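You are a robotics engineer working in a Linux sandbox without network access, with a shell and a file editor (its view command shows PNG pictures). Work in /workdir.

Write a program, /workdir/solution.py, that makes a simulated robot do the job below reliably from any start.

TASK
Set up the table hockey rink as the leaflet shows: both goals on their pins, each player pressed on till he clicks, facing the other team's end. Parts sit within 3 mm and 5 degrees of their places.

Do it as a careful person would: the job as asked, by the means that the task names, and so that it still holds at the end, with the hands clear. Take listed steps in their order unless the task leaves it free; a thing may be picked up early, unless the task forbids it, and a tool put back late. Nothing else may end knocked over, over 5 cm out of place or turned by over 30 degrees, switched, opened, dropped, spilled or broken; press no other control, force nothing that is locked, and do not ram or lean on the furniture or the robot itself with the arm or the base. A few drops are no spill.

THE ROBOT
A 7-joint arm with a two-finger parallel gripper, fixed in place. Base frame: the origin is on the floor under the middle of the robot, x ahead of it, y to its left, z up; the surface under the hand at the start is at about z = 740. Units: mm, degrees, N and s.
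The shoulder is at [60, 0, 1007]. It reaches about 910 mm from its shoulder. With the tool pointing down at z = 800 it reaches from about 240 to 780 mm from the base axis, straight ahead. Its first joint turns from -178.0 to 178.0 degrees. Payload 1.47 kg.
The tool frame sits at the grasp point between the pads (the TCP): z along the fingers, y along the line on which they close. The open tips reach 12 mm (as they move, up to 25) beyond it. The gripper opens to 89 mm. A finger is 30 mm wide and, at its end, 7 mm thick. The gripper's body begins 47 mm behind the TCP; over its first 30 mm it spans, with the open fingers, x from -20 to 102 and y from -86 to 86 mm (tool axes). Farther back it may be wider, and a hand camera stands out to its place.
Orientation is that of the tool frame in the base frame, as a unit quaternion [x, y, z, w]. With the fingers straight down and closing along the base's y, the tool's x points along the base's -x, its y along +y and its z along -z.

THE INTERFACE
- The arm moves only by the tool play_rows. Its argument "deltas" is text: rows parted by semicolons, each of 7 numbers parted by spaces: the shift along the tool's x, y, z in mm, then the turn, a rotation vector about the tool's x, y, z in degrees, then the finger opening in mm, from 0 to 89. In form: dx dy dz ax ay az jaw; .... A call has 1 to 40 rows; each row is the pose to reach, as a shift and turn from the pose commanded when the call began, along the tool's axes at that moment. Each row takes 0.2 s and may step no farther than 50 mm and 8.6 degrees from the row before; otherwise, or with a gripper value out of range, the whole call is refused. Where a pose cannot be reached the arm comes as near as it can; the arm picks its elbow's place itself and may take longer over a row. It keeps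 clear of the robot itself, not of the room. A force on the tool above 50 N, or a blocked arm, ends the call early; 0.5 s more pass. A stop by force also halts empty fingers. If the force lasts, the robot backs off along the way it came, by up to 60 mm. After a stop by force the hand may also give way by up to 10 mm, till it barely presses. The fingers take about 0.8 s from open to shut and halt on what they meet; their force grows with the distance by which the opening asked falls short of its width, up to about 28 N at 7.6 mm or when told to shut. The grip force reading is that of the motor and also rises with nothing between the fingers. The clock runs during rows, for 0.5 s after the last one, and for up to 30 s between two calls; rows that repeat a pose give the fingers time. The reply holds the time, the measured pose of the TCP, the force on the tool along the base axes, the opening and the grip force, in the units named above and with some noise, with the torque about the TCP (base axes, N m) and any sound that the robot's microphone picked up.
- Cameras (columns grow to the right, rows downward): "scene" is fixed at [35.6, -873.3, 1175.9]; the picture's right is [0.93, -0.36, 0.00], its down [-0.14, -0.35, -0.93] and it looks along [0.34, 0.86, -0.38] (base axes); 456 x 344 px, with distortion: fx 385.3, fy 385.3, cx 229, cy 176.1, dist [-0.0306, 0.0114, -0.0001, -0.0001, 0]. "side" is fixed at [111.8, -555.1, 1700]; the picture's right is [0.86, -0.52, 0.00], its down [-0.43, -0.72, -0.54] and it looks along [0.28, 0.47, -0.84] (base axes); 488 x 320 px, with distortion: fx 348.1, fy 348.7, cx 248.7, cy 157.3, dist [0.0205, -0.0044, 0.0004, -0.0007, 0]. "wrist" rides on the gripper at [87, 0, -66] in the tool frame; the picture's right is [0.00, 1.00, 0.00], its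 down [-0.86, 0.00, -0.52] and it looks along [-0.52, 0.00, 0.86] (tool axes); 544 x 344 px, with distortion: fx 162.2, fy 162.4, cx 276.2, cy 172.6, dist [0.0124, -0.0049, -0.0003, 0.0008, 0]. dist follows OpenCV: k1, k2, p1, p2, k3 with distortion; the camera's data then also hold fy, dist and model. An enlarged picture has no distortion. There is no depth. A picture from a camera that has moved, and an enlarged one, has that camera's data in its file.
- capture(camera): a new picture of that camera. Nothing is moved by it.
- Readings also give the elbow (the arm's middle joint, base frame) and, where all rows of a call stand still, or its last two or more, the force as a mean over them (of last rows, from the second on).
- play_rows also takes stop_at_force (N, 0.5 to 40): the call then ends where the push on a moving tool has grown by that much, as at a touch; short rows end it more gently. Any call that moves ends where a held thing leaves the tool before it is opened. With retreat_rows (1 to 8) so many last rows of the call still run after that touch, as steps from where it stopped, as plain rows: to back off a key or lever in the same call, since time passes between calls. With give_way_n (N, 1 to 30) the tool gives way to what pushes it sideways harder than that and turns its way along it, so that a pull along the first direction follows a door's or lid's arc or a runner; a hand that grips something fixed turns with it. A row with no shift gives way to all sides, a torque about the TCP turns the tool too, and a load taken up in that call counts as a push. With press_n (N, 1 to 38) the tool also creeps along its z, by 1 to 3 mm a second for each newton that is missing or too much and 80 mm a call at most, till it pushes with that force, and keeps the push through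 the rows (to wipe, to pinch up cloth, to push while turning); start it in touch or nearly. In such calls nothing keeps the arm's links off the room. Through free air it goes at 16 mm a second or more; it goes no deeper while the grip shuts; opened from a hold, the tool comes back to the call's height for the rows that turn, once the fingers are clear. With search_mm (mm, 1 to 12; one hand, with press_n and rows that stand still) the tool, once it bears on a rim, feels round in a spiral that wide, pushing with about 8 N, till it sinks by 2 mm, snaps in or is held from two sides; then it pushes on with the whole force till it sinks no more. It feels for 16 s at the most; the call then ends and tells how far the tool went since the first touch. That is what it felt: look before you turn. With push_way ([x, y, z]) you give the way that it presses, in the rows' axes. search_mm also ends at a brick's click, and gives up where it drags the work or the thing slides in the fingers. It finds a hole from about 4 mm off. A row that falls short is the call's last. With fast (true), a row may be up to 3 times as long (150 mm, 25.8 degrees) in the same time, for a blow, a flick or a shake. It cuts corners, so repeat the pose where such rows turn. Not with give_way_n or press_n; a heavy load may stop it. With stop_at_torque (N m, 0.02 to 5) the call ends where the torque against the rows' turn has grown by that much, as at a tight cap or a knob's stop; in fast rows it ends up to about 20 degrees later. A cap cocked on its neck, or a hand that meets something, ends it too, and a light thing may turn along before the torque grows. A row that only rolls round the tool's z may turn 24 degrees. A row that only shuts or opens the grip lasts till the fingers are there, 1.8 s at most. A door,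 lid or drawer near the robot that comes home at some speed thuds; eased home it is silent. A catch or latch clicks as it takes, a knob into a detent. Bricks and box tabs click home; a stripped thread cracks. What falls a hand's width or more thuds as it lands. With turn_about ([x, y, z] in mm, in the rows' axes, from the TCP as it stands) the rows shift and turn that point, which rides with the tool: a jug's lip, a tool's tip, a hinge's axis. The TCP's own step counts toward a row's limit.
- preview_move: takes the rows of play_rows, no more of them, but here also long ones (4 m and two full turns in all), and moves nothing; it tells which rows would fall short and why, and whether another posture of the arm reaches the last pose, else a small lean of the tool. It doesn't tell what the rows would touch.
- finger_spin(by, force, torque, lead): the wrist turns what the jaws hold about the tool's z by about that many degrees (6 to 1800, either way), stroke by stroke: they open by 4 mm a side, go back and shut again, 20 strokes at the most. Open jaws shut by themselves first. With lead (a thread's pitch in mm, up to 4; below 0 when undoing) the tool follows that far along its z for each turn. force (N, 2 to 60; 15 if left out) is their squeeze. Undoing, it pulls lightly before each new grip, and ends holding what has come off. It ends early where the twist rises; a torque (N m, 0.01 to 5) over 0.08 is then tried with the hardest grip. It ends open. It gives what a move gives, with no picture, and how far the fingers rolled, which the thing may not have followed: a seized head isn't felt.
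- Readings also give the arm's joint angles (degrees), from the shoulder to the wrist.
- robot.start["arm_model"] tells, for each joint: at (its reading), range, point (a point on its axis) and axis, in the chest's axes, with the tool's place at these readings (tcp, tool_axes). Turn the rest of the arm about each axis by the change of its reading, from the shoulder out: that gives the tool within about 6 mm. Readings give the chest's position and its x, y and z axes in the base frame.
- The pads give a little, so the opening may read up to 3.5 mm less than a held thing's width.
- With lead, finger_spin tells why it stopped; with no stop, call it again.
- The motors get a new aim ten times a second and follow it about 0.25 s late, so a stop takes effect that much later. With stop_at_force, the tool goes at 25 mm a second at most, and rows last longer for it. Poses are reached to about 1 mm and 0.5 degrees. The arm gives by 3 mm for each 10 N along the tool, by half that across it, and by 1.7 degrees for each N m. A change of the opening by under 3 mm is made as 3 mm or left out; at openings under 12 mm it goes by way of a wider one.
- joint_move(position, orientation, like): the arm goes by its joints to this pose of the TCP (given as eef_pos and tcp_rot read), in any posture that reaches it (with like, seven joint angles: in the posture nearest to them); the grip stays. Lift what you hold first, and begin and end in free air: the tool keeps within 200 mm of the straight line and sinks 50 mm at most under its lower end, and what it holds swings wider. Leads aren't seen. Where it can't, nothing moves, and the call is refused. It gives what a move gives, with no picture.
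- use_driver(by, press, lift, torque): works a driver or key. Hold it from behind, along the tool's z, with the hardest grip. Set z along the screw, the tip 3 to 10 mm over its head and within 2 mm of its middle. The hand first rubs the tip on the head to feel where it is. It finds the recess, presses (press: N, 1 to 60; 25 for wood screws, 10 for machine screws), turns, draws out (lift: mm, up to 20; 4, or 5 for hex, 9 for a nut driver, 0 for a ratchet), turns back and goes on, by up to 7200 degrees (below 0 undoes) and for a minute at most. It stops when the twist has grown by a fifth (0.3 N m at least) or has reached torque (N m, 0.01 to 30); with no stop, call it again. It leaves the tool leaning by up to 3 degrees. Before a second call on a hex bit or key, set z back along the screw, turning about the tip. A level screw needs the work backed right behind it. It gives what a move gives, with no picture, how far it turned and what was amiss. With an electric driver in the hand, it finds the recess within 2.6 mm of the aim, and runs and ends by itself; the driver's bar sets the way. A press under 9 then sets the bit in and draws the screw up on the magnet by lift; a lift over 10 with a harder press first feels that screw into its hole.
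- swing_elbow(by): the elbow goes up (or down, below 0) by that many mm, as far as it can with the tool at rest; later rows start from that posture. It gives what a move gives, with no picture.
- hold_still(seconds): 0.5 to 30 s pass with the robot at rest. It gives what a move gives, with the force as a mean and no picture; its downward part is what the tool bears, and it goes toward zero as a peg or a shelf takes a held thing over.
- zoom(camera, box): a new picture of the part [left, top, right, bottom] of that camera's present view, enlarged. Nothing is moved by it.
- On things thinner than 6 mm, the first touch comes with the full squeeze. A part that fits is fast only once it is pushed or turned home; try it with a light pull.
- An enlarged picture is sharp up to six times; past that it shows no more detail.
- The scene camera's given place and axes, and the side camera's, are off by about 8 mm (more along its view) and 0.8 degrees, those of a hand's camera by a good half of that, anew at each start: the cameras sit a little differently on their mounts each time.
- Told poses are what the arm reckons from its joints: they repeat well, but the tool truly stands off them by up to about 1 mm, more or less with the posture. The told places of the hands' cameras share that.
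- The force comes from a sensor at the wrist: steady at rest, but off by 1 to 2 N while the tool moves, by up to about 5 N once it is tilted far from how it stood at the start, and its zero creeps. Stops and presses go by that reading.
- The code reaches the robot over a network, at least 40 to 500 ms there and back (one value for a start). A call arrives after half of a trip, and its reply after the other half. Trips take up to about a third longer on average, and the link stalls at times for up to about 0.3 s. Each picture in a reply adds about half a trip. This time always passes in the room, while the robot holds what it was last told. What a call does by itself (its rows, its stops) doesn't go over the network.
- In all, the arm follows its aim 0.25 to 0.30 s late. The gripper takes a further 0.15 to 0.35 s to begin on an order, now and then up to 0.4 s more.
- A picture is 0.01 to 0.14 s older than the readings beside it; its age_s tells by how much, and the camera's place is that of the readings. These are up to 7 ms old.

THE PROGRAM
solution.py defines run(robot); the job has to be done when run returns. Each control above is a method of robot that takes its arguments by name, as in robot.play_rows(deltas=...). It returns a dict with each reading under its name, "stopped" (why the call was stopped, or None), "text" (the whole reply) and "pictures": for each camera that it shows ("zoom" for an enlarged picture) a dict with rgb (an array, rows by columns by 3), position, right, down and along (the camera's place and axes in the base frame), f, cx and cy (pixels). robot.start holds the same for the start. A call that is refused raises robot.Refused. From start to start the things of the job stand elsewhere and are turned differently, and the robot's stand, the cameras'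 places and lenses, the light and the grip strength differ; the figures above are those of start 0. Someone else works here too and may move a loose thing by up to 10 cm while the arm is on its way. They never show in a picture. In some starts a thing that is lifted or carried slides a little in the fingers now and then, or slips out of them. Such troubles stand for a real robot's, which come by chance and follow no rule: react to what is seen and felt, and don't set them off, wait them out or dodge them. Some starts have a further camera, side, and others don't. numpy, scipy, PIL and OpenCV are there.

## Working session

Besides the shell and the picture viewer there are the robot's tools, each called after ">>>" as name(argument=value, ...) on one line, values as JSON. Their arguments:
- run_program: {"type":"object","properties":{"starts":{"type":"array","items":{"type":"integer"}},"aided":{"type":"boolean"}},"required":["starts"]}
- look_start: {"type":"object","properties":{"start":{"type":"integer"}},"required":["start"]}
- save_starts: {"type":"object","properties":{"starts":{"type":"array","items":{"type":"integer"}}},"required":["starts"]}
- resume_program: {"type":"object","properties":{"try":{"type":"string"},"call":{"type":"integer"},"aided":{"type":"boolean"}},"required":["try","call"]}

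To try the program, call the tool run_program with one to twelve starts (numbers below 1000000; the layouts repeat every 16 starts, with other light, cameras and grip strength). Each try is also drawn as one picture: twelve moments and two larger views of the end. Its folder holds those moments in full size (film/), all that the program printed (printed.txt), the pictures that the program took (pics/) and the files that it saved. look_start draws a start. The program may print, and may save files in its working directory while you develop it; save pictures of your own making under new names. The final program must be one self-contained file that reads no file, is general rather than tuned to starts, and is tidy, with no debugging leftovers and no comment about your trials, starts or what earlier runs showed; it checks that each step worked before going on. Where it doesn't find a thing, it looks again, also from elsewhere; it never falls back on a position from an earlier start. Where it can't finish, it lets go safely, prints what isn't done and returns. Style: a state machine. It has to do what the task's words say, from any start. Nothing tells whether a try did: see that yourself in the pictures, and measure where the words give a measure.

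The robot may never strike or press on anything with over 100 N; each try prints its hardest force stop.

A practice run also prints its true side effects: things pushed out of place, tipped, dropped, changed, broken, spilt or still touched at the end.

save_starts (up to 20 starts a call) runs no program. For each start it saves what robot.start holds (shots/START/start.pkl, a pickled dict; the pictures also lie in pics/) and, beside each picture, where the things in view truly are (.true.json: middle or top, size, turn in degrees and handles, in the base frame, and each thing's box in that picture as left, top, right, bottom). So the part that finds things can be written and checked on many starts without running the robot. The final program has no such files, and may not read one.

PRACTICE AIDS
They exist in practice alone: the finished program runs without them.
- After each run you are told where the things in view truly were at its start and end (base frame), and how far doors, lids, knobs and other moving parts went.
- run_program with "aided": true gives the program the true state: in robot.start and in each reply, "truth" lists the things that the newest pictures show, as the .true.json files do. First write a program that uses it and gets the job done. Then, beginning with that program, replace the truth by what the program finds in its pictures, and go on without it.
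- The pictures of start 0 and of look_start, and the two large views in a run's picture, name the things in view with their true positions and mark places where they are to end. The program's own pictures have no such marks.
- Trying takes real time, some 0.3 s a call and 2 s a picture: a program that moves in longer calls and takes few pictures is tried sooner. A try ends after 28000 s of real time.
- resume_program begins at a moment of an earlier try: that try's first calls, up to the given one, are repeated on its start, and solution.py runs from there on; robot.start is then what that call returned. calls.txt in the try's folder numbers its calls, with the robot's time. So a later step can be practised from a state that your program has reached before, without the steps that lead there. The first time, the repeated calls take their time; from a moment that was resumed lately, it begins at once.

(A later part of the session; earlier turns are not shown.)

```bash
cd /workdir; cat src/70_job* | head -420
```

```text
# ---------------------------------------------------------------- the job

TABLE_HEIGHT, LOOK_HEIGHT, MOST_TRIES, MOST_SETBACKS = 740.0, 300.0, 12, 40
MAIN_STATIONS = ((-370, 110), (-370, -120), (0, -205), (370, -120), (370, 110))
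MORE_STATIONS = ((200, 215), (-200, 215), (-130, 0), (130, 0), (-190, -215), (190, -215),
                 (540, 0), (-540, 0), (520, 240), (-520, 240), (480, -260), (-480, -260))
TIGHT_GAP, TRIAL_LIFT, STUCK_PULL = 20.0, 5.0, 5.0
SPINS = [turn(EZ, angle) for angle in (-12, 12)]
SLIDES = [shift(x, 0, z + 12) @ turn(EY, tilt) @ shift(0, 0, -12)
          for x, z, tilt in itertools.product((0, -6, 6), (0, 7, 14), (0, -14, 14))]
GRIP_PUSH, HEAD_PUSH, GOAL_PUSH, MOST_PRESSES = 19.0, 45.0, 7.0, 3


class Job:
    """The state machine: each state is a method that returns the next state."""

    def __init__(self, robot):
        self.robot = robot
        self.arm = Arm(robot)
        self.eye = Eye(robot, self.arm)
        self.world = World(self.arm.chain)
        self.place = self.part = self.grasp = self.load = self.aimed_at = self.target = None
        self.setbacks = self.presses = 0

    def run(self):
        state = self.find_rink
        while state:
            try:
                state = state()
            except (Setback, self.robot.Refused, ValueError, cv2.error) as setback:
                print(f"{state.__name__}: {setback}")
                self.setbacks += 1
                state = self.after_setback(state)

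    def after_setback(self, state):
        if state == self.finish:
            return self.report
        if self.world.rink is None or self.setbacks > MOST_SETBACKS:
            return self.finish
        if state in (self.approach, self.take, self.leave_stuck, self.set_down):
            self.world.failed.append(self.aimed_at)
        return self.find_rink if state in (self.find_rink, self.calibrate, self.find_leaflet) else self.recover

    # ---- moving and looking

    def go(self, pose, opening=None):
        """Travels over everything to the pose, with the load if there is one."""
        if opening is not None:
            self.arm.opening = opening
        if self.arm.is_turned_over and not self.load:
            self.retire(twist_of(pose))
        try:
            self.travel(pose)
        except Shortfall:
            self.retire(twist_of(pose))
            self.travel(pose)
        self.arm.raise_elbow()

    def travel(self, pose):
        """Goes fast where there is room, and slowly and by feel where there is little."""
        arm = self.arm
        opening = max(arm.opening, min(arm.width, WIDE_OPEN))
        way = route(self.world, arm.pose, pose, opening, self.load)
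        if way is None:
            raise Shortfall("there is no free way")
        path = subdivide([arm.pose, *way], 30 if self.load else 45, 7.5, sweep=True)
        tight = self.world.clearance(path, opening, load=self.load) < TIGHT_GAP
        for guarded, stretch in itertools.groupby(zip(tight, path), key=lambda entry: entry[0]):
            arm.follow([step for _, step in stretch], guarded)
        arm.settle(pose, 2.5)

    def retire(self, twist):
        """Rises out of a tight spot and takes the plain elbow-up posture high over the table."""
        arm, height = self.arm, self.world.table + 300
        angle = np.clip(bearing(arm.pose[:3, 3]), -120, 120)
        spot = around_base(angle, 420, height)
        try:
            self.travel(at(pointing_down(angle + twist_of(arm.pose)), spot))
        except Shortfall:
            arm.play(subdivide([arm.pose, raised(arm.pose, np.clip(height - arm.pose[2, 3], 0, 140))], 20, 7))
        with contextlib.suppress(self.robot.Refused):
            arm.jump(at(pointing_down(angle + np.clip(twist, -150, 150)), spot))
        arm.play([arm.pose])

    def visit(self, point, height=LOOK_HEIGHT):
        self.go(viewpoint(self.world, self.eye.in_tool, point, height), None if self.load else WIDE_OPEN)

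    def scan(self):
        """Brings the list of loose parts up to date with what the camera sees from here."""
        world, view = self.world, self.eye.look()
        world.loose = [part for part in world.loose if view.steepness(part.middle) < 45
                       or not is_gone(world.blank_around(view, part.middle, part), part)]
        while blobs := world.blobs(view):
            colour, point, mask = blobs[0]
            view.free[mask] = 0
            world.unclear = [other for other in world.unclear if np.linalg.norm(other - point) > 40]
            if any(np.linalg.norm(other - point) < 15 for other in world.unknown):
                continue
            part = self.identify(point, colour) if view.steepness(point) > 52 else None
            if part and part.trusted:
                world.loose.append(part)
            elif view.steepness(point) > 75:
                world.unknown.append(point)
            else:
                world.unclear.append(point)
        world.unclear = [point for point in world.unclear
                         if all(np.linalg.norm(part.middle - point) > 45 for part in world.loose)]

    def identify(self, point, colour):
        view = self.world.blank_around(self.eye.look(point, 140), point)
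        kinds = [kind for kind in KINDS.values() if kind.colour == colour]
        return recognise(view, kinds, point, float(self.world.level(point)), 30)

    def look_again(self, part):
        """Refines a loose part's pose from close by; tells whether it is still where it was.

        If this view has been too poor before, it is enough that the part is not plainly gone."""
        world = self.world
        view = world.blank_around(self.eye.look(part.middle, 120), part.middle, part)
        fit = refine(view, part.kind, part.pose, float(world.level(part.middle)))
        change = np.abs(to_steps(inverse(part.pose) @ fit.pose) / (1, 1, 1, 3, 3, 4)).max()
        if (fit.trusted or fit.support > 0.5) and change < 6:
            part.pose = fit.pose
        elif not world.failures(self.grasp.tool) or is_gone(view, part):
            world.failed.append(self.grasp.tool)
            world.loose.remove(part)
        return part in world.loose

    def bare(self, view):
        """A copy of the view without the parts that stand around or hang in the fingers."""
        view = self.world.blank_parts(view.fork())
        if self.load:
            view.blank(apply(self.arm.pose @ self.load.pose, self.load.kind.shape.corners), 2.5)
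        return view

    def fit_rink(self, guess, view):
        return fit_pose(MARKINGS, guess, [self.bare(view)], (6, 3, 1.5), flat_prior(guess, 0))

    def rink_is_in_place(self, view):
        pose, support = self.fit_rink(self.world.rink, view)
        return support > 0.2 and np.abs(to_steps(inverse(self.world.rink) @ pose)).max() < 3

    def locate_rink(self):
        """Looks at the rink from above and follows it if it has been moved."""
        world = self.world
        self.visit(world.rink[:3, 3])
        if not self.rink_is_in_place(self.eye.look(world.rink[:3, 3], 330)):
            guess, _ = search_rink(self.bare(self.eye.look()), world.ice)
            pose, support = self.fit_rink(guess, self.eye.look(guess[:3, 3], 330))
            if support < 0.3:
                raise Setback("the rink is not to be seen")
            world.rink = pose

    def check_grip(self):
        if self.arm.width < 4:
            self.load = None
            raise Setback("the fingers are empty")

    def measure_load(self, view):
        """Finds how the load sits in the fingers, also if it has turned or slid there."""
        load, tool = self.load, self.arm.pose

        def fit(guess):
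            pose, support = track(load.kind.shape, tool @ guess, view, lambda other: to_steps(
                inverse(tool) @ other @ inverse(guess)) * (0.1, 0.2, 0.1, 0.2, 0.1, 0.2))
            return support, guess, inverse(tool) @ pose

        best = fit(load.pose)
        for changes in (SPINS, SLIDES):
            if best[0] < max(0.45, load.support - 0.2):
                other = max((fit(change @ best[1]) for change in changes), key=lambda result: result[0])
                best = other if other[0] > best[0] + 0.08 else best
        if best[0] > 0.25:
            load.pose, load.support = best[2], max(load.support, best[0])
        return best[0]

    def look_at_load(self, extent):
        self.check_grip()
        return self.eye.look(apply(self.arm.pose @ self.load.pose, self.load.kind.shape.middle), extent)

    def carry(self, pose):
        """Brings the load to a tool pose over the rink and checks both the rink and the load from there."""
        self.go(pose)
        if not self.rink_is_in_place(self.look_at_load(400)):
            on_rink = inverse(self.world.rink) @ pose
            self.locate_rink()
            self.go(self.world.rink @ on_rink)
        self.measure_load(self.look_at_load(110))

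    def let_go(self, back=45.0):
        self.arm.grip(min(self.arm.width + 18, WIDE_OPEN))
        self.load = None
        self.arm.move(self.arm.pose @ shift(0, 0, -back), step=12)

    # ---- states: getting to know the table

    def find_rink(self):
        for angle, distance in ((20, 380), (-15, 400), (55, 400), (-55, 400), (95, 400), (-95, 400)):
            self.arm.jump(at(pointing_down(angle, 20), around_base(angle, distance, 1140)))
            self.arm.play([self.arm.pose])
            rink, _ = search_rink(self.eye.look(), TABLE_HEIGHT + ICE_HEIGHT)
            _, support = fit_pose(MARKINGS, rink, [self.eye.look(rink[:3, 3], 330)], (9, 5, 3), lambda pose: [])
            if support > 0.3:
                self.world.rink = rink
                return self.calibrate
        raise Setback("the rink is not to be seen")

    def calibrate(self):
        world, eye, views = self.world, self.eye, []
        behind = world.behind
        for x, twist, lean, height in ((0, 0, 20, 300), (-60, -90, 25, 220), (-100, -80, -10, 190),
                                       (100, 80, -10, 190), (60, 90, 35, 220)):
            point = apply(behind, (x, 0, 0))
            tool = pointing_down(bearing(point) + twist, lean)
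            aim = (tool @ eye.told @ turn(EX, 12))[:3, 2]
            spot = point - aim * height / -aim[2] - apply(tool, eye.told[:3, 3])
            self.go(first_free(world, [at(tool, spot + back * behind[:3, 1]) for back in (0, -40, 40, -80, 80, -120, 120)]))
            views.append(eye.look(point, 330))
            world.rink = eye.calibrate(views, world.rink, (14, 9, 5, 3))
        world.rink = eye.calibrate(views, world.rink, (2, 1.5, 1, 0.8))
        if sum(team_ends(view, world.rink) for view in views) < 0:
            world.rink = world.rink @ turn(EZ, 180)
        eye.balance_on(views, world.rink)
        return self.find_leaflet

    def find_leaflet(self):
        """Till the leaflet is found, the arm keeps out of the whole strip behind the rink."""
        world = self.world
        for side in (0, 150, -150):
            tool = world.behind @ shift(side, 0, 260) @ pointing_down(90, 38)
            self.go(first_free(world, [shift(back * world.behind[:3, 1]) @ tool for back in (0, -40, 40, -80, 80)]))
            leaflet, clearness = search_leaflet(self.eye.look(), world.behind)
            if clearness > 0.45:
                world.leaflet = leaflet
                break
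        return self.survey

    def survey(self):
        self.search(MAIN_STATIONS, lambda: False)
        self.search(MORE_STATIONS, lambda: len(self.world.loose) + len(self.world.seated) >= len(self.world.places))
        return self.choose

    def search(self, stations, enough):
        """Scans from above the stations, and above what was unclear, till there is enough."""
        world = self.world
        points, visits = [apply(world.behind, (x, y, 14 - ICE_HEIGHT)) for x, y in stations], 0
        while points and not enough():
            follow = stations is not MAIN_STATIONS and world.unclear and visits < 12
            if follow:
                world.unclear.sort(key=lambda point: np.linalg.norm(point - world.rink[:3, 3]))
                point, visits = world.unclear.pop(0), visits + 1
            else:
                point = points.pop(0)
            self.visit(point, 240 if follow else LOOK_HEIGHT)
            self.scan()
            world.unclear = [other for other in world.unclear if np.linalg.norm(other - point) > 40]

    # ---- states: one part after another

    def candidates(self, place):
        return [part for part in self.world.loose if part.kind is place.kind]

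    def choose(self):
        world, self.arm.clicks = self.world, 0
        waiting = [place for place in world.places if not place.done]
        if not waiting:
            return self.final_check
        waiting = [place for place in waiting if place.step == waiting[0].step and place.tries < MOST_TRIES]
        if not waiting:
            return self.finish
        if not any(self.candidates(place) for place in waiting):
            world.unknown = []
            self.scan()
            self.search(((0, 0),) + MAIN_STATIONS + MORE_STATIONS, lambda: any(self.candidates(place) for place in waiting))
        pairs = [(place, part) for place in waiting for part in self.candidates(place)]
        pairs.sort(key=lambda pair: (world.level(pair[1].middle) < world.ice,
                                     world.distance(*pair) + 40 * pair[0].tries))
        for self.place, self.part in pairs:
            self.grasp = plan_grasp(world, self.part, self.place)
            if self.grasp:
                self.place.tries += 1
                return self.approach
        for place in waiting:
            place.tries += MOST_TRIES // 3
        raise Setback(f"no {waiting[0].kind.name} can be taken" if pairs else f"no {waiting[0].kind.name} is to be seen")

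    def approach(self):
        world, part = self.world, self.part
        for _ in range(3):
            self.aimed_at = self.grasp.tool
            self.go(self.grasp.approach, self.grasp.opening)
            if not self.look_again(part):
                self.visit(part.middle, 240)
                self.scan()
                return self.choose
            self.scan()
            if part not in world.loose:
                return self.choose
            self.grasp = plan_grasp(world, part, self.place, self.arm.pose)
            if not self.grasp:
                return self.choose
            if self.arm.is_at(self.grasp.approach, 16):
                return self.take
        return self.choose

    def take(self):
        arm, grasp = self.arm, self.grasp
        arm.opening, self.aimed_at = grasp.opening, grasp.tool
        arm.move(grasp.approach, step=15, within=1.0)
        unloaded = arm.force[2]
        touched = arm.feel(grasp.tool, force=5, step=6)
        if touched and not arm.is_at(grasp.tool, 3):
            arm.move(grasp.approach, step=15)
            self.world.loose.remove(self.part)
            raise Setback("something is in the way of the fingers")
        if not touched and not arm.is_at(grasp.tool, 1.2):
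            arm.feel(grasp.tool, force=5, step=2)
        short = arm.pose[2, 3] - grasp.tool[2, 3]
        self.load = Load(grasp.load.kind, inverse(raised(grasp.tool, short)) @ grasp.tool @ grasp.load.pose)
        self.world.loose.remove(self.part)
        arm.grip(0)
        self.check_grip()
        arm.nudge(TRIAL_LIFT * EZ)
        if unloaded - arm.force[2] > STUCK_PULL:
            return self.leave_stuck
        arm.move(raised(arm.pose, LIFT - TRIAL_LIFT), step=12)
        self.measure_load(self.look_at_load(110))
        return self.carry_to_pins if grasp.purpose == SEAT else self.set_down

    def leave_stuck(self):
        """What does not come up is not forced; a player who is fast on a pin of his own is pressed home there."""
        world, part = self.world, self.part
        self.arm.nudge((1 - TRIAL_LIFT) * EZ)
        self.let_go()
        place = min(world.places, key=lambda place: world.distance(place, part))
        if part.kind.is_goal or place.kind is not part.kind or world.distance(place, part) > 6:
            raise Setback("the part is stuck")
        self.place, self.target, place.done = place, world.rink @ place.pose, True
        return self.press_on_head

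    def set_down(self):
        """Stands or lays the load on a free part of the ice or, failing that, back where it was."""
        arm, world, load = self.arm, self.world, self.load
        for purpose in (self.grasp.purpose, SHIFT):
            pose = staging_pose(world, load, resting_attitude(load, self.grasp.tool, purpose), min(arm.width + 18, WIDE_OPEN))
            if pose is not None:
                break
            world.failed.append(self.grasp.tool)
        else:
            pose = self.grasp.tool @ load.pose
        self.aimed_at = pose @ inverse(load.pose)
        middle = apply(load.pose, load.kind.shape.middle)
        self.carry(raised(self.aimed_at, 35))
        spot = apply(arm.pose, middle)
        pose = resting_pose(load.kind.shape, resting_attitude(load, arm.pose, purpose), spot, float(world.level(spot)))
        tool = pose @ inverse(load.pose)
        arm.move(raised(tool, 25), step=10)
        if not arm.feel(raised(tool, 7), force=2.5, step=4):
            arm.feel(raised(arm.pose, -22), force=2.5, step=1)
        self.check_grip()
        world.loose.append(Part(load.kind, shift(arm.pose[:2, 3] - tool[:2, 3], 0) @ pose))
        self.let_go()
        return self.choose

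    def carry_to_pins(self):
        self.carry(raised(self.world.rink @ self.place.pose @ inverse(self.load.pose), 70))
        return self.seat

    def aim(self):
        """Hovers with the load just over its pins and takes its target from the markings around them."""
        arm, world, load = self.arm, self.world, self.load
        self.target = world.rink @ self.place.pose
        for _ in range(3):
            hover = raised(self.target @ inverse(load.pose), PIN_HEIGHT + 8)
            arm.move(at(hover, np.r_[hover[:2, 3], max(hover[2, 3], arm.pose[2, 3])]), hover, step=12)
            view = self.look_at_load(170)
            self.measure_load(view)
            rink, support = track(MARKINGS, world.rink, self.bare(view), flat_prior(world.rink, 0.5))
            self.target = (rink if support > 0.25 else world.rink) @ self.place.pose
            error = to_steps(inverse(raised(self.target, PIN_HEIGHT + 8)) @ arm.pose @ load.pose)
            if np.linalg.norm(error[:3]) < 4 and np.linalg.norm(error[3:]) < 2.5:
                break

    def offset(self, target):
        """Where the load's foot is from where it should be, in base axes."""
        return (self.arm.pose @ self.load.pose)[:3, 3] - target[:3, 3]

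    def seat(self):
        arm, load, self.presses = self.arm, self.load, 0
        for dodge in ((0, 0), (0, 0), (1.5, 0), (-1.5, 0), (0, 1.5), (0, -1.5)):
            self.aim()
            target = self.target @ shift(*dodge, 0)
            arm.move(raised(target @ inverse(load.pose), PIN_HEIGHT + 5), step=5, within=1.0)
            home = shift(-self.offset(target)) @ arm.pose
            arm.feel(raised(home, PIN_HEIGHT + 3), raised(home, -3), force=5, step=1.5)
            self.check_grip()
            if arm.clicks or self.offset(target)[2] < 6:
                return self.press_in_grip
            arm.move(raised(arm.pose, 10), step=5)
        return self.set_down

    def push(self, force, depth):
        """Pushes down in steps till a click, this force or this depth, and takes the push back.

        A sideways load jams the pin and the arm yields outward as it pushes, so each step also steers."""
        arm = self.arm
        start, total, at_full = arm.pose[:3, 3], np.zeros(3), 0
        inward = -turn(EZ, bearing(start))[:2, 0]
        for _ in range(24):
            if arm.clicks or at_full > 2 or arm.pose[2, 3] < start[2] - depth:
                break
            down = np.clip((force - arm.force[2]) / 1.6, 0, 2.5)
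            aside = arm.force[:2] / 8 - (arm.pose[:2, 3] - start[:2])
            step = np.r_[0.28 * down * inward + np.clip(0.7 * aside, -1.2, 1.2), -down]
            arm.nudge(step)
            if arm.stopped:
                return
            total, at_full = total + step, at_full + (down < 1)
        if total[2] < 0:
            arm.nudge(-total * np.clip(1 + (start[2] - arm.pose[2, 3] - 1) / total[2], 0, 1))
```

```bash
cd /workdir; sed -n 420,520p src/70_job*; cat src/60_plan*
```

```text
            arm.nudge(-total * np.clip(1 + (start[2] - arm.pose[2, 3] - 1) / total[2], 0, 1))

    def press_in_grip(self):
        self.push(GOAL_PUSH if self.load.kind.is_goal else GRIP_PUSH, 7)
        self.let_go()
        return self.inspect

    def press_on_head(self):
        """Presses with the tips of the shut fingers, for a player that needs more than the grip holds."""
        arm = self.arm
        self.presses += 1
        head = apply(self.target, (0, 0, PLAYER_HEIGHT + tip_length(0)))
        tool = at(pointing_down(yaw_of(arm.pose)), head)
        arm.opening = 0
        arm.move(raised(tool, 20), step=12)
        arm.grip(0)
        arm.move(raised(tool, 8), step=5, within=1.2)
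        if arm.feel(raised(tool, -5), force=3, step=1):
            self.push(HEAD_PUSH, 7)
        arm.move(raised(arm.pose, 20), step=5)
        arm.grip(42)
        return self.inspect

    def inspect(self):
        """A player who has clicked can no longer be turned, so the measure is stricter before."""
        world, place, target = self.world, self.place, self.target
        expected = Part(place.kind, target)
        view = world.blank_parts(self.eye.look(expected.middle, 130), expected, 0.5)
        pose, support = track(place.kind.shape, target, view,
                              lambda other: to_steps(inverse(target) @ other) * (0.1, 0.1, 0.5, 1, 1, 0))
        error = to_steps(inverse(target) @ pose)
        away, turned = np.linalg.norm(error.reshape(2, 3), axis=1)
        seen, true = support > 0.3, away < 3 and turned < 5
        if place.done or self.arm.clicks or (place.kind.is_goal and seen and true):
            place.done, place.askew = True, seen and not true
            print(f"{place}: set")
        elif not seen:
            raise Setback(f"the {place} is not to be seen")
        elif not place.kind.is_goal and away < 4 and abs(error[5]) < 2 + place.tries / 6 and self.presses < MOST_PRESSES:
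            return self.press_on_head
        else:
            world.loose.append(Part(place.kind, pose))
        return self.choose

    def recover(self):
        arm = self.arm
        if arm.clicks:
            self.place.done = True
        elif self.load and arm.width > 4:
            arm.move(raised(arm.pose, 30), step=10)
            self.measure_load(self.look_at_load(110))
            return self.set_down
        self.load = None
        lost = np.r_[arm.pose[:2, 3], self.world.ice]
        arm.grip(min(max(arm.opening, 40), WIDE_OPEN))
        arm.play(subdivide([arm.pose, arm.pose @ shift(0, 0, -40)], 12, 7))
        self.world.unknown = []
        self.visit(lost)
        self.scan()
        return self.choose

    # ---- states: the end

    def final_check(self):
        world = self.world
        self.locate_rink()
        view = self.eye.look(world.rink[:3, 3], 330)
        for place in world.places:
            place.done = not is_gone(view, Part(place.kind, world.rink @ place.pose))
        return self.finish if all(place.done for place in world.places) else self.choose

    def finish(self):
        arm = self.arm
        if self.load:
            arm.feel(at(arm.pose, np.r_[arm.pose[:2, 3], self.world.table]), force=3, step=4)
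            self.let_go()
        if self.world.rink is not None:
            self.visit(self.world.rink[:3, 3])
        return self.report

    def report(self):
        missing = [str(place) for place in self.world.places if place.askew or not place.done]
        print("Not done: " + "; ".join(missing) if missing else "The rink is set up.")


def run(robot):
    Job(robot).run()
# ---------------------------------------------------------------- planning

SEAT, RIGHT, SHIFT = "seat", "stand up", "bring nearer"
TIP_GAP, APPROACH, LIFT, LEAST_GAP = 3.2, 55.0, 40.0, 1.0


@dataclass(eq=False)
class Grasp:
    """A way to take a part: to seat it, to stand it up on the ice, or only to lay it on the ice."""
    purpose: str
    tool: np.ndarray
    opening: float
    load: Load
    cost: float

    @property
    def approach(self):
        return self.tool @ shift(0, 0, -APPROACH)

    @property
    def way(self):
        return [self.tool @ shift(0, 0, -back) for back in (0, 15, 32, APPROACH)] + [raised(self.tool, LIFT)]


def crowding(gap):
    return max(0.0, 8.0 - gap) ** 2 / 12


def top_grasps(part):
    opening = WIDE_OPEN if part.kind.is_goal else 42.0
    for side in (0, 180):
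        tool = part.pose @ shift(part.kind.crown) @ pointing_down(side)
        tool = at(pointing_down(yaw_of(tool)), tool[:3, 3])
        yield Grasp(SEAT, tool, opening, Load(part.kind, inverse(tool) @ part.pose), side / 180)


def leaning_grasp(part, level, purpose, yaw, lean, skew, cost, waist=None):
    """The grasp with the camera toward yaw; the closing fingers will turn the part by the skew."""
    waist = apply(part.pose, part.kind.waist) if waist is None else waist
    tool, tip = pointing_down(yaw + skew, lean), tip_length(20)
    sine, cosine = np.sin(np.radians(lean)), np.cos(np.radians(lean))
    tool = at(tool, waist - apply(tool, (-8 * sine, 0, tip - 10)))
    tool[2, 3] = max(tool[2, 3] - 4, level + TIP_GAP + tip * cosine + 15 * abs(sine))
    seen = apply(inverse(tool) @ part.pose, part.kind.filling)
    between = seen[(np.abs(seen[:, 0]) < 19) & (seen[:, 2] < tip + 3), 1]
    tool = tool @ shift(0, (between.min() + between.max()) / 2, 0)
    opening = min(4 * np.ceil((np.ptp(between) + 12) / 4), WIDE_OPEN)
    pose = inverse(tool) @ shift(waist) @ turn(EZ, skew) @ shift(-waist) @ part.pose
    seen = apply(pose, part.kind.filling)
    between = seen[(np.abs(seen[:, 0]) < 15) & (seen[:, 2] < tip), 1]
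    load = Load(part.kind, shift(0, -(between.min() + between.max()) / 2, 0) @ pose)
    return Grasp(purpose, tool, opening, load, cost + abs(skew) / 8)


def direct_grasps(part, level):
    """Grasps that bring the part a step on: onto its pins if it stands, else onto its feet."""
    if is_upright(part.pose):
        return list(top_grasps(part))
    up = part.pose[:3, 2]
    yaws = [heading(up)] if abs(up[2]) < 0.7 else [heading(part.pose[:3, 0]) + side for side in (0, 180)]
    return [leaning_grasp(part, level, RIGHT, yaw, lean, skew, cost) for yaw in yaws
            for lean, cost in ((-20, 0), (-28, 0.5), (-10, 0.7)) for skew in (0, -14, 14)]


def shifting_grasps(part, level, off_centre):
    """Grasps from all sides, for parts that are far, near or hemmed in."""
    lying = not is_upright(part.pose) and abs(part.pose[2, 2]) < 0.7
    lengthwise = part.pose[:3, 2 if lying else 1]
    crosswise = unit(np.cross(EZ, lengthwise))
    along, across = (0,), (0,)
    if off_centre:
        along, across = (-18, 18) if part.kind.is_goal else (-16, -30, 8) if lying else (-8, 8), (-9, 9)
    holds = [(quarter, apply(part.pose, part.kind.waist) + offset * lengthwise, abs(offset) / 15, (0, -15, 15, -30, 30))
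             for quarter in (0, 2) for offset in along]
    holds += [(quarter, part.middle + offset * crosswise, 3 * (not part.kind.is_goal), (0, -8, 8))
              for quarter in (1, 3) for offset in across]
    return [leaning_grasp(part, level, SHIFT, heading(lengthwise) + 90 * quarter, lean, skew, 8 + cost + abs(lean) / 20, hold)
            for quarter, hold, cost, skews in holds for skew in skews for lean in range(-60, 61, 15)]


def usable(world, part, grasps, near=None):
    """The grasps that are in reach and clear of other things, best first; those like the tool pose near come earlier."""
    good = []
    for opening in {grasp.opening for grasp in grasps}:
        group = [grasp for grasp in grasps if grasp.opening == opening]
        gaps = world.clearance([pose for grasp in group for pose in grasp.way], opening, part)
        for grasp, gap in zip(group, gaps.reshape(len(group), -1).min(1)):
            if gap > LEAST_GAP and (failures := world.failures(grasp.tool)) < 2:
                detour = 0 if near is None else np.linalg.norm(to_steps(inverse(near) @ grasp.tool)[3:])
                good.append((grasp.cost + crowding(gap) + min(detour / 4, 3) + 4 * failures, grasp))
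    return [grasp for _, grasp in sorted(good, key=lambda entry: entry[0])]


def free_spots(world, without, count=14):
    """Points on the ice with much room around them, spread over the rink."""
    grid = np.stack(np.meshgrid(np.arange(-200, 201, 8.0), np.arange(-100, 101, 8.0), 0), -1).reshape(-1, 3)
    spots, cloud = apply(world.rink, grid), world.obstacles(without)
    tall = cloud[cloud[:, 2] > world.ice + BOARD_HEIGHT + 5]
    room = np.minimum(cKDTree(cloud[:, :2]).query(spots[:, :2])[0], cKDTree(tall[:, :2]).query(spots[:, :2])[0] - 15)
    room = np.minimum(room, cKDTree(MARKINGS.points[MARKINGS.colours == BLACK]).query(grid)[0] + 16)
    chosen = []
    while len(chosen) < count and room.max() > 28:
        chosen.append(spots[room.argmax()])
        room[np.linalg.norm(spots - chosen[-1], axis=1) < 40] = 0
    return chosen


def resting_attitude(load, tool, purpose):
    """How the load is to be set down: as it hangs from the tool, or turned toward upright."""
    attitude = at(tool @ load.pose, 0)
    up = attitude[:3, 2]
    if purpose == SHIFT and up[2] < 0.85:
        return attitude
    if up[2] < -0.7:
        return turn(tool[:3, 1], 90) @ attitude
    return turn(unit(np.cross(up, EZ) + 1e-9), angle_between(up, EZ)) @ attitude


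def staging_pose(world, load, attitude, opening, without=None):
    """Where on the ice to set the load down so that the next grasp is easy; None if there is no room."""
    poses = [resting_pose(load.kind.shape, turn(EZ, yaw) @ attitude, spot, world.ice)
             for spot in free_spots(world, without) for yaw in range(0, 360, 20)]
    tools = [pose @ inverse(load.pose) for pose in poses]
    ways = [way for tool in tools for way in (tool, raised(tool, 35), tool @ shift(0, 0, -45))]
    gaps = world.clearance(ways, opening, without, load).reshape(-1, 3).min(1) if poses else []
    angles = world.chain.solve(tools)[0] if poses else []
    options = [(crowding(gap - 4) + max(0, abs(q[6]) - 135) / 15 + max(0, 60 - q[3]) / 10 + max(0, 35 - q[5]) / 10
                + span(pose[:3, 3]) / 600 + 4 * world.failures(tool), pose)
               for pose, tool, gap, q in zip(poses, tools, gaps, angles) if gap > 3]
    best = (np.inf, None)
    for cost, pose in sorted(options, key=lambda option: option[0])[:25]:
        if cost < best[0]:
            following = usable(world, without, direct_grasps(Part(load.kind, pose), world.ice)[::3 - 2 * is_upright(pose)])
            best = min(best, (cost + following[0].cost if following else np.inf, pose), key=lambda option: option[0])
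    return best[1]


def seating_works(world, grasp, place, part):
    tool = world.rink @ place.pose @ inverse(grasp.load.pose)
    return world.clearance([raised(tool, up) for up in (0, 25, 50, 80)], grasp.opening, part).min() > LEAST_GAP


def plan_grasp(world, part, place, near=None):
    """The best grasp of the part that can also be carried through; None if there is none."""
    level = float(world.level(part.middle))
    for family in (direct_grasps, partial(shifting_grasps, off_centre=False), partial(shifting_grasps, off_centre=True)):
        for grasp in usable(world, part, family(part, level), near)[:6]:
            if grasp.purpose == SEAT:
                if seating_works(world, grasp, place, part):
                    return grasp
            elif staging_pose(world, grasp.load, resting_attitude(grasp.load, grasp.tool, grasp.purpose),
                              grasp.opening, part) is not None:
                return grasp
    return None


def route(world, start, end, opening, load=None):
    """Poses that lead from start to end over everything on the table, as low as is safe; None if there are none."""
    gaps = world.clearance([start, end], opening, load=load)
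    need = min(15.0, gaps[gaps > 0].min(initial=15.0) - 0.5)

    def lifted(pose, z):
        options = [at(pose, around_base(bearing(pose[:3, 3]), span(pose[:3, 3]) - back, max(z, pose[2, 3])))
                   for back in (0, 30, -30, 70, -70, 120)]
        return options[int(np.argmax(world.chain.solve(options)[1]))]

    best = (0.0, None)
    for height in (0, 110, 145, 180, 230, 290)[int(np.linalg.norm(end[:2, 3] - start[:2, 3]) > 60):]:
        first, last = (lifted(pose, world.table + height) for pose in (start, end))
        middle = blend(first, last, [0.5], True)[0]
        upright = [at(pointing_down(yaw_of(pose)), around_base(bearing(pose[:3, 3]), np.clip(span(pose[:3, 3]), 330, 500), pose[2, 3]))
                   for pose in (first, middle, last)]
        for between in ([], upright[1:2], upright[::2]):
            way = [first, *between, last, end]
            path = subdivide([start, *way], 20, 10, True)
            leaving = 8 if gaps[0] > 0 else 45
            path = [pose for pose in path if np.linalg.norm(pose[:2, 3] - start[:2, 3]) > 8
                    or abs(pose[2, 3] - start[2, 3]) > leaving]
            gap = world.clearance(path + [end], opening, load=load).min()
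            if gap >= need:
                return way
            best = max(best, (gap, way), key=lambda option: option[0])
    return best[1]


def viewpoint(world, camera, point, height, twists=(0, 90, -90), backs=range(-200, 400, 25)):
    """A tool pose that shows the point above the fingers, from as steeply as the arm can."""
    options = []
    for twist, back in itertools.product(twists, backs):
        position = around_base(bearing(point), max(span(point) - back, 1), world.table + height)
        yaw = bearing(point) + twist
        ahead = np.degrees(np.arctan2((point - position) @ turn(EZ, yaw)[:3, 0], height))
        tool = pointing_down(yaw, np.clip(ahead + 18, -10, 60))
        options.append((abs(back) + abs(twist), at(tool, position - apply(tool, camera[:3, 3]))))
    return first_free(world, [tool for _, tool in sorted(options, key=lambda option: option[0])])


def first_free(world, tools):
    """The first of the tool poses that is easily reached and well clear of everything."""
    angles = world.chain.solve(tools)[0]
    easy = (world.clearance(tools, WIDE_OPEN) > 30) & (angles[:, 3] > 50) & (angles[:, 1] > -35) & (angles[:, 5] > 15)
    if not easy.any():
        raise Setback("there is nowhere to look from")
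    return tools[int(np.argmax(easy))]
```

```bash
cd /workdir; cat src/50_world* src/35_search*
```

```text
# ---------------------------------------------------------------- what is known of the table

@dataclass(eq=False)
class Place:
    """Where a part belongs, in the rink's frame; it is askew if it is fast there but out of true."""
    kind: Kind
    pose: np.ndarray
    step: int
    done: bool = False
    askew: bool = False
    tries: int = 0

    def __str__(self):
        return f"{self.kind.name} at ({self.pose[0, 3]:.0f}, {self.pose[1, 3]:.0f}) on the rink"


@dataclass(eq=False)
class Load:
    """A part in the fingers, with its pose in the tool frame and the best support that a fit of it had."""
    kind: Kind
    pose: np.ndarray
    support: float = 0.0


def sheet(pose, width):
    return apply(pose, np.vstack([segment((-width / 2, y, 0), (width / 2, y, 0), 20)
                                  for y in np.linspace(0, LEAFLET_LENGTH, 16)]))


def distance_to_boxes(points, boxes):
    gaps = np.maximum(np.maximum(boxes[:, 0] - points[:, None], points[:, None] - boxes[:, 1]), 0)
    return np.sqrt((gaps ** 2).sum(2).min(initial=1e4))


class World:
    """Loose parts, spots that need a closer look, spots with unknown things, and tool poses that failed."""

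    COLUMN = np.vstack([np.c_[disc(*SHOULDER[:2], 75, 16), np.full(16, z)] for z in range(740, 1100, 30)])
    LINK_RADIUS = 55.0

    def __init__(self, chain):
        self.chain = chain
        self.rink = self.leaflet = None
        self.loose, self.unclear, self.unknown, self.failed = [], [], [], []
        self.places = [Place(kind, pose, number) for number, step in enumerate(leaflet_steps()) for kind, pose in step]

    @property
    def ice(self):
        return self.rink[2, 3]

    @property
    def table(self):
        return self.ice - ICE_HEIGHT

    @property
    def behind(self):
        """The rink's frame, turned so that y points away from the robot."""
        return self.rink @ turn(EZ, 0 if apply(inverse(self.rink), SHOULDER)[1] < 0 else 180)

    @property
    def seated(self):
        return [Part(place.kind, self.rink @ place.pose) for place in self.places if place.done]

    def distance(self, place, part):
        return np.linalg.norm(part.pose[:3, 3] - (self.rink @ place.pose)[:3, 3])

    def level(self, points):
        """Height of the surface under the points."""
        on_ice = np.all(np.abs(apply(inverse(self.rink), points)[..., :2]) < RINK_HALF, axis=-1)
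        return np.where(on_ice, self.ice, self.table)

    def obstacles(self, without=None):
        leaflet = (sheet(leaflet_pose(self.behind, 0, 165, 0), 800) if self.leaflet is None
                   else sheet(self.leaflet, LEAFLET_WIDTH + 20))
        parts = [apply(part.pose, part.kind.filling) for part in self.loose + self.seated if part is not without]
        others = [ball(point + 15 * EZ, 25) for point in self.unknown]
        return np.vstack([apply(self.rink, RINK_OBSTACLES), leaflet, *parts, *others])

    def failures(self, tool):
        return sum(np.abs(to_steps(inverse(other) @ tool)).max() < 10 for other in self.failed)

    def clearance(self, poses, opening, without=None, load=None):
        """How far the arm and its load stay from everything at each tool pose; below zero if it is out of reach."""
        _, reached, joints = self.chain.solve(poses)
        cloud, boxes = self.obstacles(without), gripper_boxes(opening)
        links = np.linspace(joints[:, Chain.WRIST], joints[:, Chain.ELBOW], 5)
        gaps = np.minimum(cKDTree(cloud).query(links)[0], links[..., 2] - self.ice - BOARD_HEIGHT).min(0) - self.LINK_RADIUS
        gaps[~reached] = -1
        cloud, corners = np.r_[cloud, self.COLUMN], np.vstack([corners_of(box) for box in boxes[1:]])
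        for index in np.flatnonzero(gaps > 0):
            near, outer = apply(inverse(poses[index]), cloud), apply(poses[index], corners)
            near = near[(np.abs(near[:, :2]).max(1) < 145) & (near[:, 2] < 110)]
            gaps[index] = min(gaps[index], distance_to_boxes(near, boxes), (outer[:, 2] - self.level(outer)).min())
            if load:
                gaps[index] = min(gaps[index], distance_to_boxes(apply(inverse(load.pose), near), load.kind.shape.box[None]))
        return gaps

    def blank_parts(self, view, without=None, margin=2.0):
        """Blanks the known parts, but for the one without and for what is behind that one."""
        for part in self.loose + self.seated:
            if part is not without:
                mask = view.cover(apply(part.pose, part.kind.shape.corners), margin)
                if without and view.distance(without.middle) < view.distance(part.middle) + 2:
                    mask &= ~view.cover(apply(without.pose, without.kind.shape.corners), 4)
                view.free[mask] = 0
        return view

    def blank_around(self, view, point, without=None):
        """A copy of the view without the things that could be taken for a part at this point, or hide it."""
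        view = self.blank_parts(view.fork(), without)
        if self.level(point) == self.table:
            view.blank(apply(self.rink, corners_of([(*-RINK_HALF, -ICE_HEIGHT), (*RINK_HALF, BOARD_HEIGHT)])))
            for _, corners in HANDLES:
                view.blank(apply(self.rink, corners), 1.0)
        return view

    def blobs(self, view):
        """Red and blue patches that nothing known accounts for, as (colour, point, mask), largest first."""
        view = self.blank_parts(view.fork(), margin=6.0)
        for _, corners in HANDLES:
            view.blank(apply(self.rink, corners), 4.0)
        for colour, outline in MARKINGS.patches:
            if colour in (RED, BLUE):
                view.blank(apply(self.rink, np.c_[outline, np.zeros(len(outline))]), 3.0)
        if self.leaflet is not None:
            view.blank(apply(self.leaflet, corners_of([(-LEAFLET_WIDTH / 2, 0, 0), (LEAFLET_WIDTH / 2, LEAFLET_LENGTH, 0)])))
        found = []
        for colour in (RED, BLUE):
            strong = (view.maps[colour] * view.free > 0.5).astype(np.uint8)
            count, labels = cv2.connectedComponents(cv2.dilate(strong, np.ones((5, 5))))
            for label in range(1, count):
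                pixels = np.argwhere((labels == label) & (strong > 0))[:, ::-1]
                point = view.on_level(pixels.mean(0), self.ice + 14)
                point = view.on_level(pixels.mean(0), self.level(point) + 14)
                depth = apply(inverse(view.pose), point)[2]
                area = len(pixels) * depth ** 3 / view.focal ** 2 / view.distance(point)
                nearby = np.all(np.abs(apply(inverse(self.rink), point)[:2]) < (700, 480))
                if 50 < area < 3000 and nearby and 110 < span(point) < 1000 and view.steepness(point) > 25:
                    found.append((area, colour, point, labels == label))
        return [blob[1:] for blob in sorted(found, key=lambda blob: -blob[0])]
# ---------------------------------------------------------------- finding parts

class Window:
    """The surroundings of a point in a view, resampled to a grain in mm, to try shapes against."""

    def __init__(self, view, point, radius, grain):
        self.view, self.point = view, np.asarray(point, float)
        self.radius, self.half = int(np.ceil(radius / grain)), int(50 / grain)
        self.anchor = view.project(self.point)
        spread = np.linalg.norm(view.project(self.point + np.eye(3)) - self.anchor, axis=1)
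        self.scale = np.clip(1 / (grain * spread.max()), 0.03, 30)
        half = self.half + self.radius
        warp = np.c_[self.scale * np.eye(2), half - self.scale * self.anchor]

        def cut(image, blur=0.0):
            image = cv2.GaussianBlur(image, (0, 0), max(0.4, blur / grain) / self.scale)
            return cv2.warpAffine(image, warp, (2 * half + 1, 2 * half + 1))

        grey = view.rgb.mean(2)
        mesh = np.abs(grey - cv2.GaussianBlur(grey, (0, 0), 1.5 / grain / self.scale)) / (grey + 30)
        net = ramp(cut(view.maps[WHITE], 2.0), 0.03, 0.25) * ramp(cut(mesh, 2.0), 0.03, 0.08)
        merits = {colour: 2 * cut(view.maps[colour]) - 1 for colour in (RED, BLUE, BLACK, WHITE)}
        merits.update({STICK: 2 * cut(view.maps[STICK]) - 0.7, NET: 0.6 * (2 * net - 1)})
        self.free = cut(view.free)
        self.merits = {colour: (merit * self.free).astype(np.float32) for colour, merit in merits.items()}

    def paint(self, shape, pose):
        in_camera = inverse(self.view.pose) @ pose
        flat = (self.view.pixels(apply(in_camera, shape.corners)) - self.anchor) * self.scale + self.half
        solids = np.split((np.clip(flat, -999, 999) * 8).astype(np.int32), shape.first_corner[1:])
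        labels = np.full((2 * self.half + 1,) * 2, BACKGROUND, np.uint8)
        for index in np.argsort(-np.linalg.norm(apply(in_camera, shape.centres), axis=1)):
            cv2.fillConvexPoly(labels, cv2.convexHull(solids[index]), int(shape.colours[index]), shift=3)
        return labels

    def match(self, shape, pose):
        """The best overlap of the shape with its colours, and the pixel where it lies."""
        labels = self.paint(shape, pose)
        colours = [colour for colour in self.merits if colour in shape.colours]
        template = np.stack([labels == colour for colour in colours], -1).astype(np.float32)
        merit = np.stack([self.merits[colour] for colour in colours], -1)
        _, best, _, place = cv2.minMaxLoc(cv2.matchTemplate(merit, template, cv2.TM_CCORR))
        return best, self.anchor + (np.array(place) - self.radius) / self.scale


def resting_pose(shape, attitude, point, level):
    """The shape in this attitude on the level, its middle over the point."""
    middle, lowest = apply(attitude, shape.middle), apply(attitude, shape.corners)[:, 2].min()
    return shift(point[0] - middle[0], point[1] - middle[1], level - lowest) @ attitude


def is_upright(pose, within=10.0):
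    return angle_between(pose[:3, 2], EZ) < within


def resting_prior(shape, level, upright):
    def prior(pose):
        if upright:
            return np.r_[3 * (pose[2, 3] - level), 100 * pose[:2, 2]]
        return np.r_[0.7 * (apply(pose, shape.corners)[:, 2].min() - level + 0.7), 0, 0]
    return prior


@dataclass(eq=False)
class Part:
    kind: Kind
    pose: np.ndarray
    support: float = 0.0
    overlap: float = 0.0

    @property
    def middle(self):
        return apply(self.pose, self.kind.shape.middle)

    @property
    def merit(self):
        return max(self.overlap, 1.0) * (0.2 + self.support) ** 2

    @property
    def trusted(self):
        return self.support > 0.4 and self.overlap > 80


def recognise(view, kinds, point, level, radius, finalists=3):
    """The part of one of these kinds that best explains the picture within radius of the point."""
    window = Window(view, np.r_[point[:2], level + 15], radius, 1.5)

    def best_guess(shape, attitude):
        poses = [resting_pose(shape, turn(EZ, yaw) @ attitude, point, level) for yaw in range(0, 360, 15)]
        (overlap, pixel), pose = max(((window.match(shape, pose), pose) for pose in poses), key=lambda entry: entry[0][0])
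        return overlap, shift(view.on_level(pixel, level + 15) - window.point) @ pose

    parts = []
    for kind in kinds:
        guesses = sorted((best_guess(kind.shape, attitude) for attitude in kind.attitudes), key=lambda guess: -guess[0])
        parts += [refine(view, kind, pose, level) for _, pose in guesses[:finalists]]
    return max(parts, key=lambda part: part.merit)


def track(shape, pose, view, prior):
    """Fits a shape that is expected near the pose, with a short and a long reach; the better fit counts."""
    fits = [fit_pose(shape, pose, [view], reaches, prior) for reaches in ((2, 1.5, 1, 0.8), (4, 3, 2, 2, 1.2, 0.8))]
    return max(fits, key=lambda fit: fit[1])


def refine(view, kind, pose, level):
    pose, support = track(kind.shape, pose, view, resting_prior(kind.shape, level, is_upright(pose)))
    overlap, _ = Window(view, apply(pose, kind.shape.middle), 1, 0.6).match(kind.shape, pose)
    return Part(kind, pose, support, overlap * 0.6 ** 2)


def is_gone(view, part):
    """Whether the picture plainly lacks the part's colour where it should show."""
    if not view.shows(part.middle):
        return False
    window = Window(view, part.middle, 0, 1.0)
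    coloured = window.paint(part.kind.shape, part.pose) == part.kind.colour
    seen = window.free[coloured].sum()
    return seen > 0.6 * coloured.sum() and window.merits[part.kind.colour][coloured].sum() < -0.85 * seen
```

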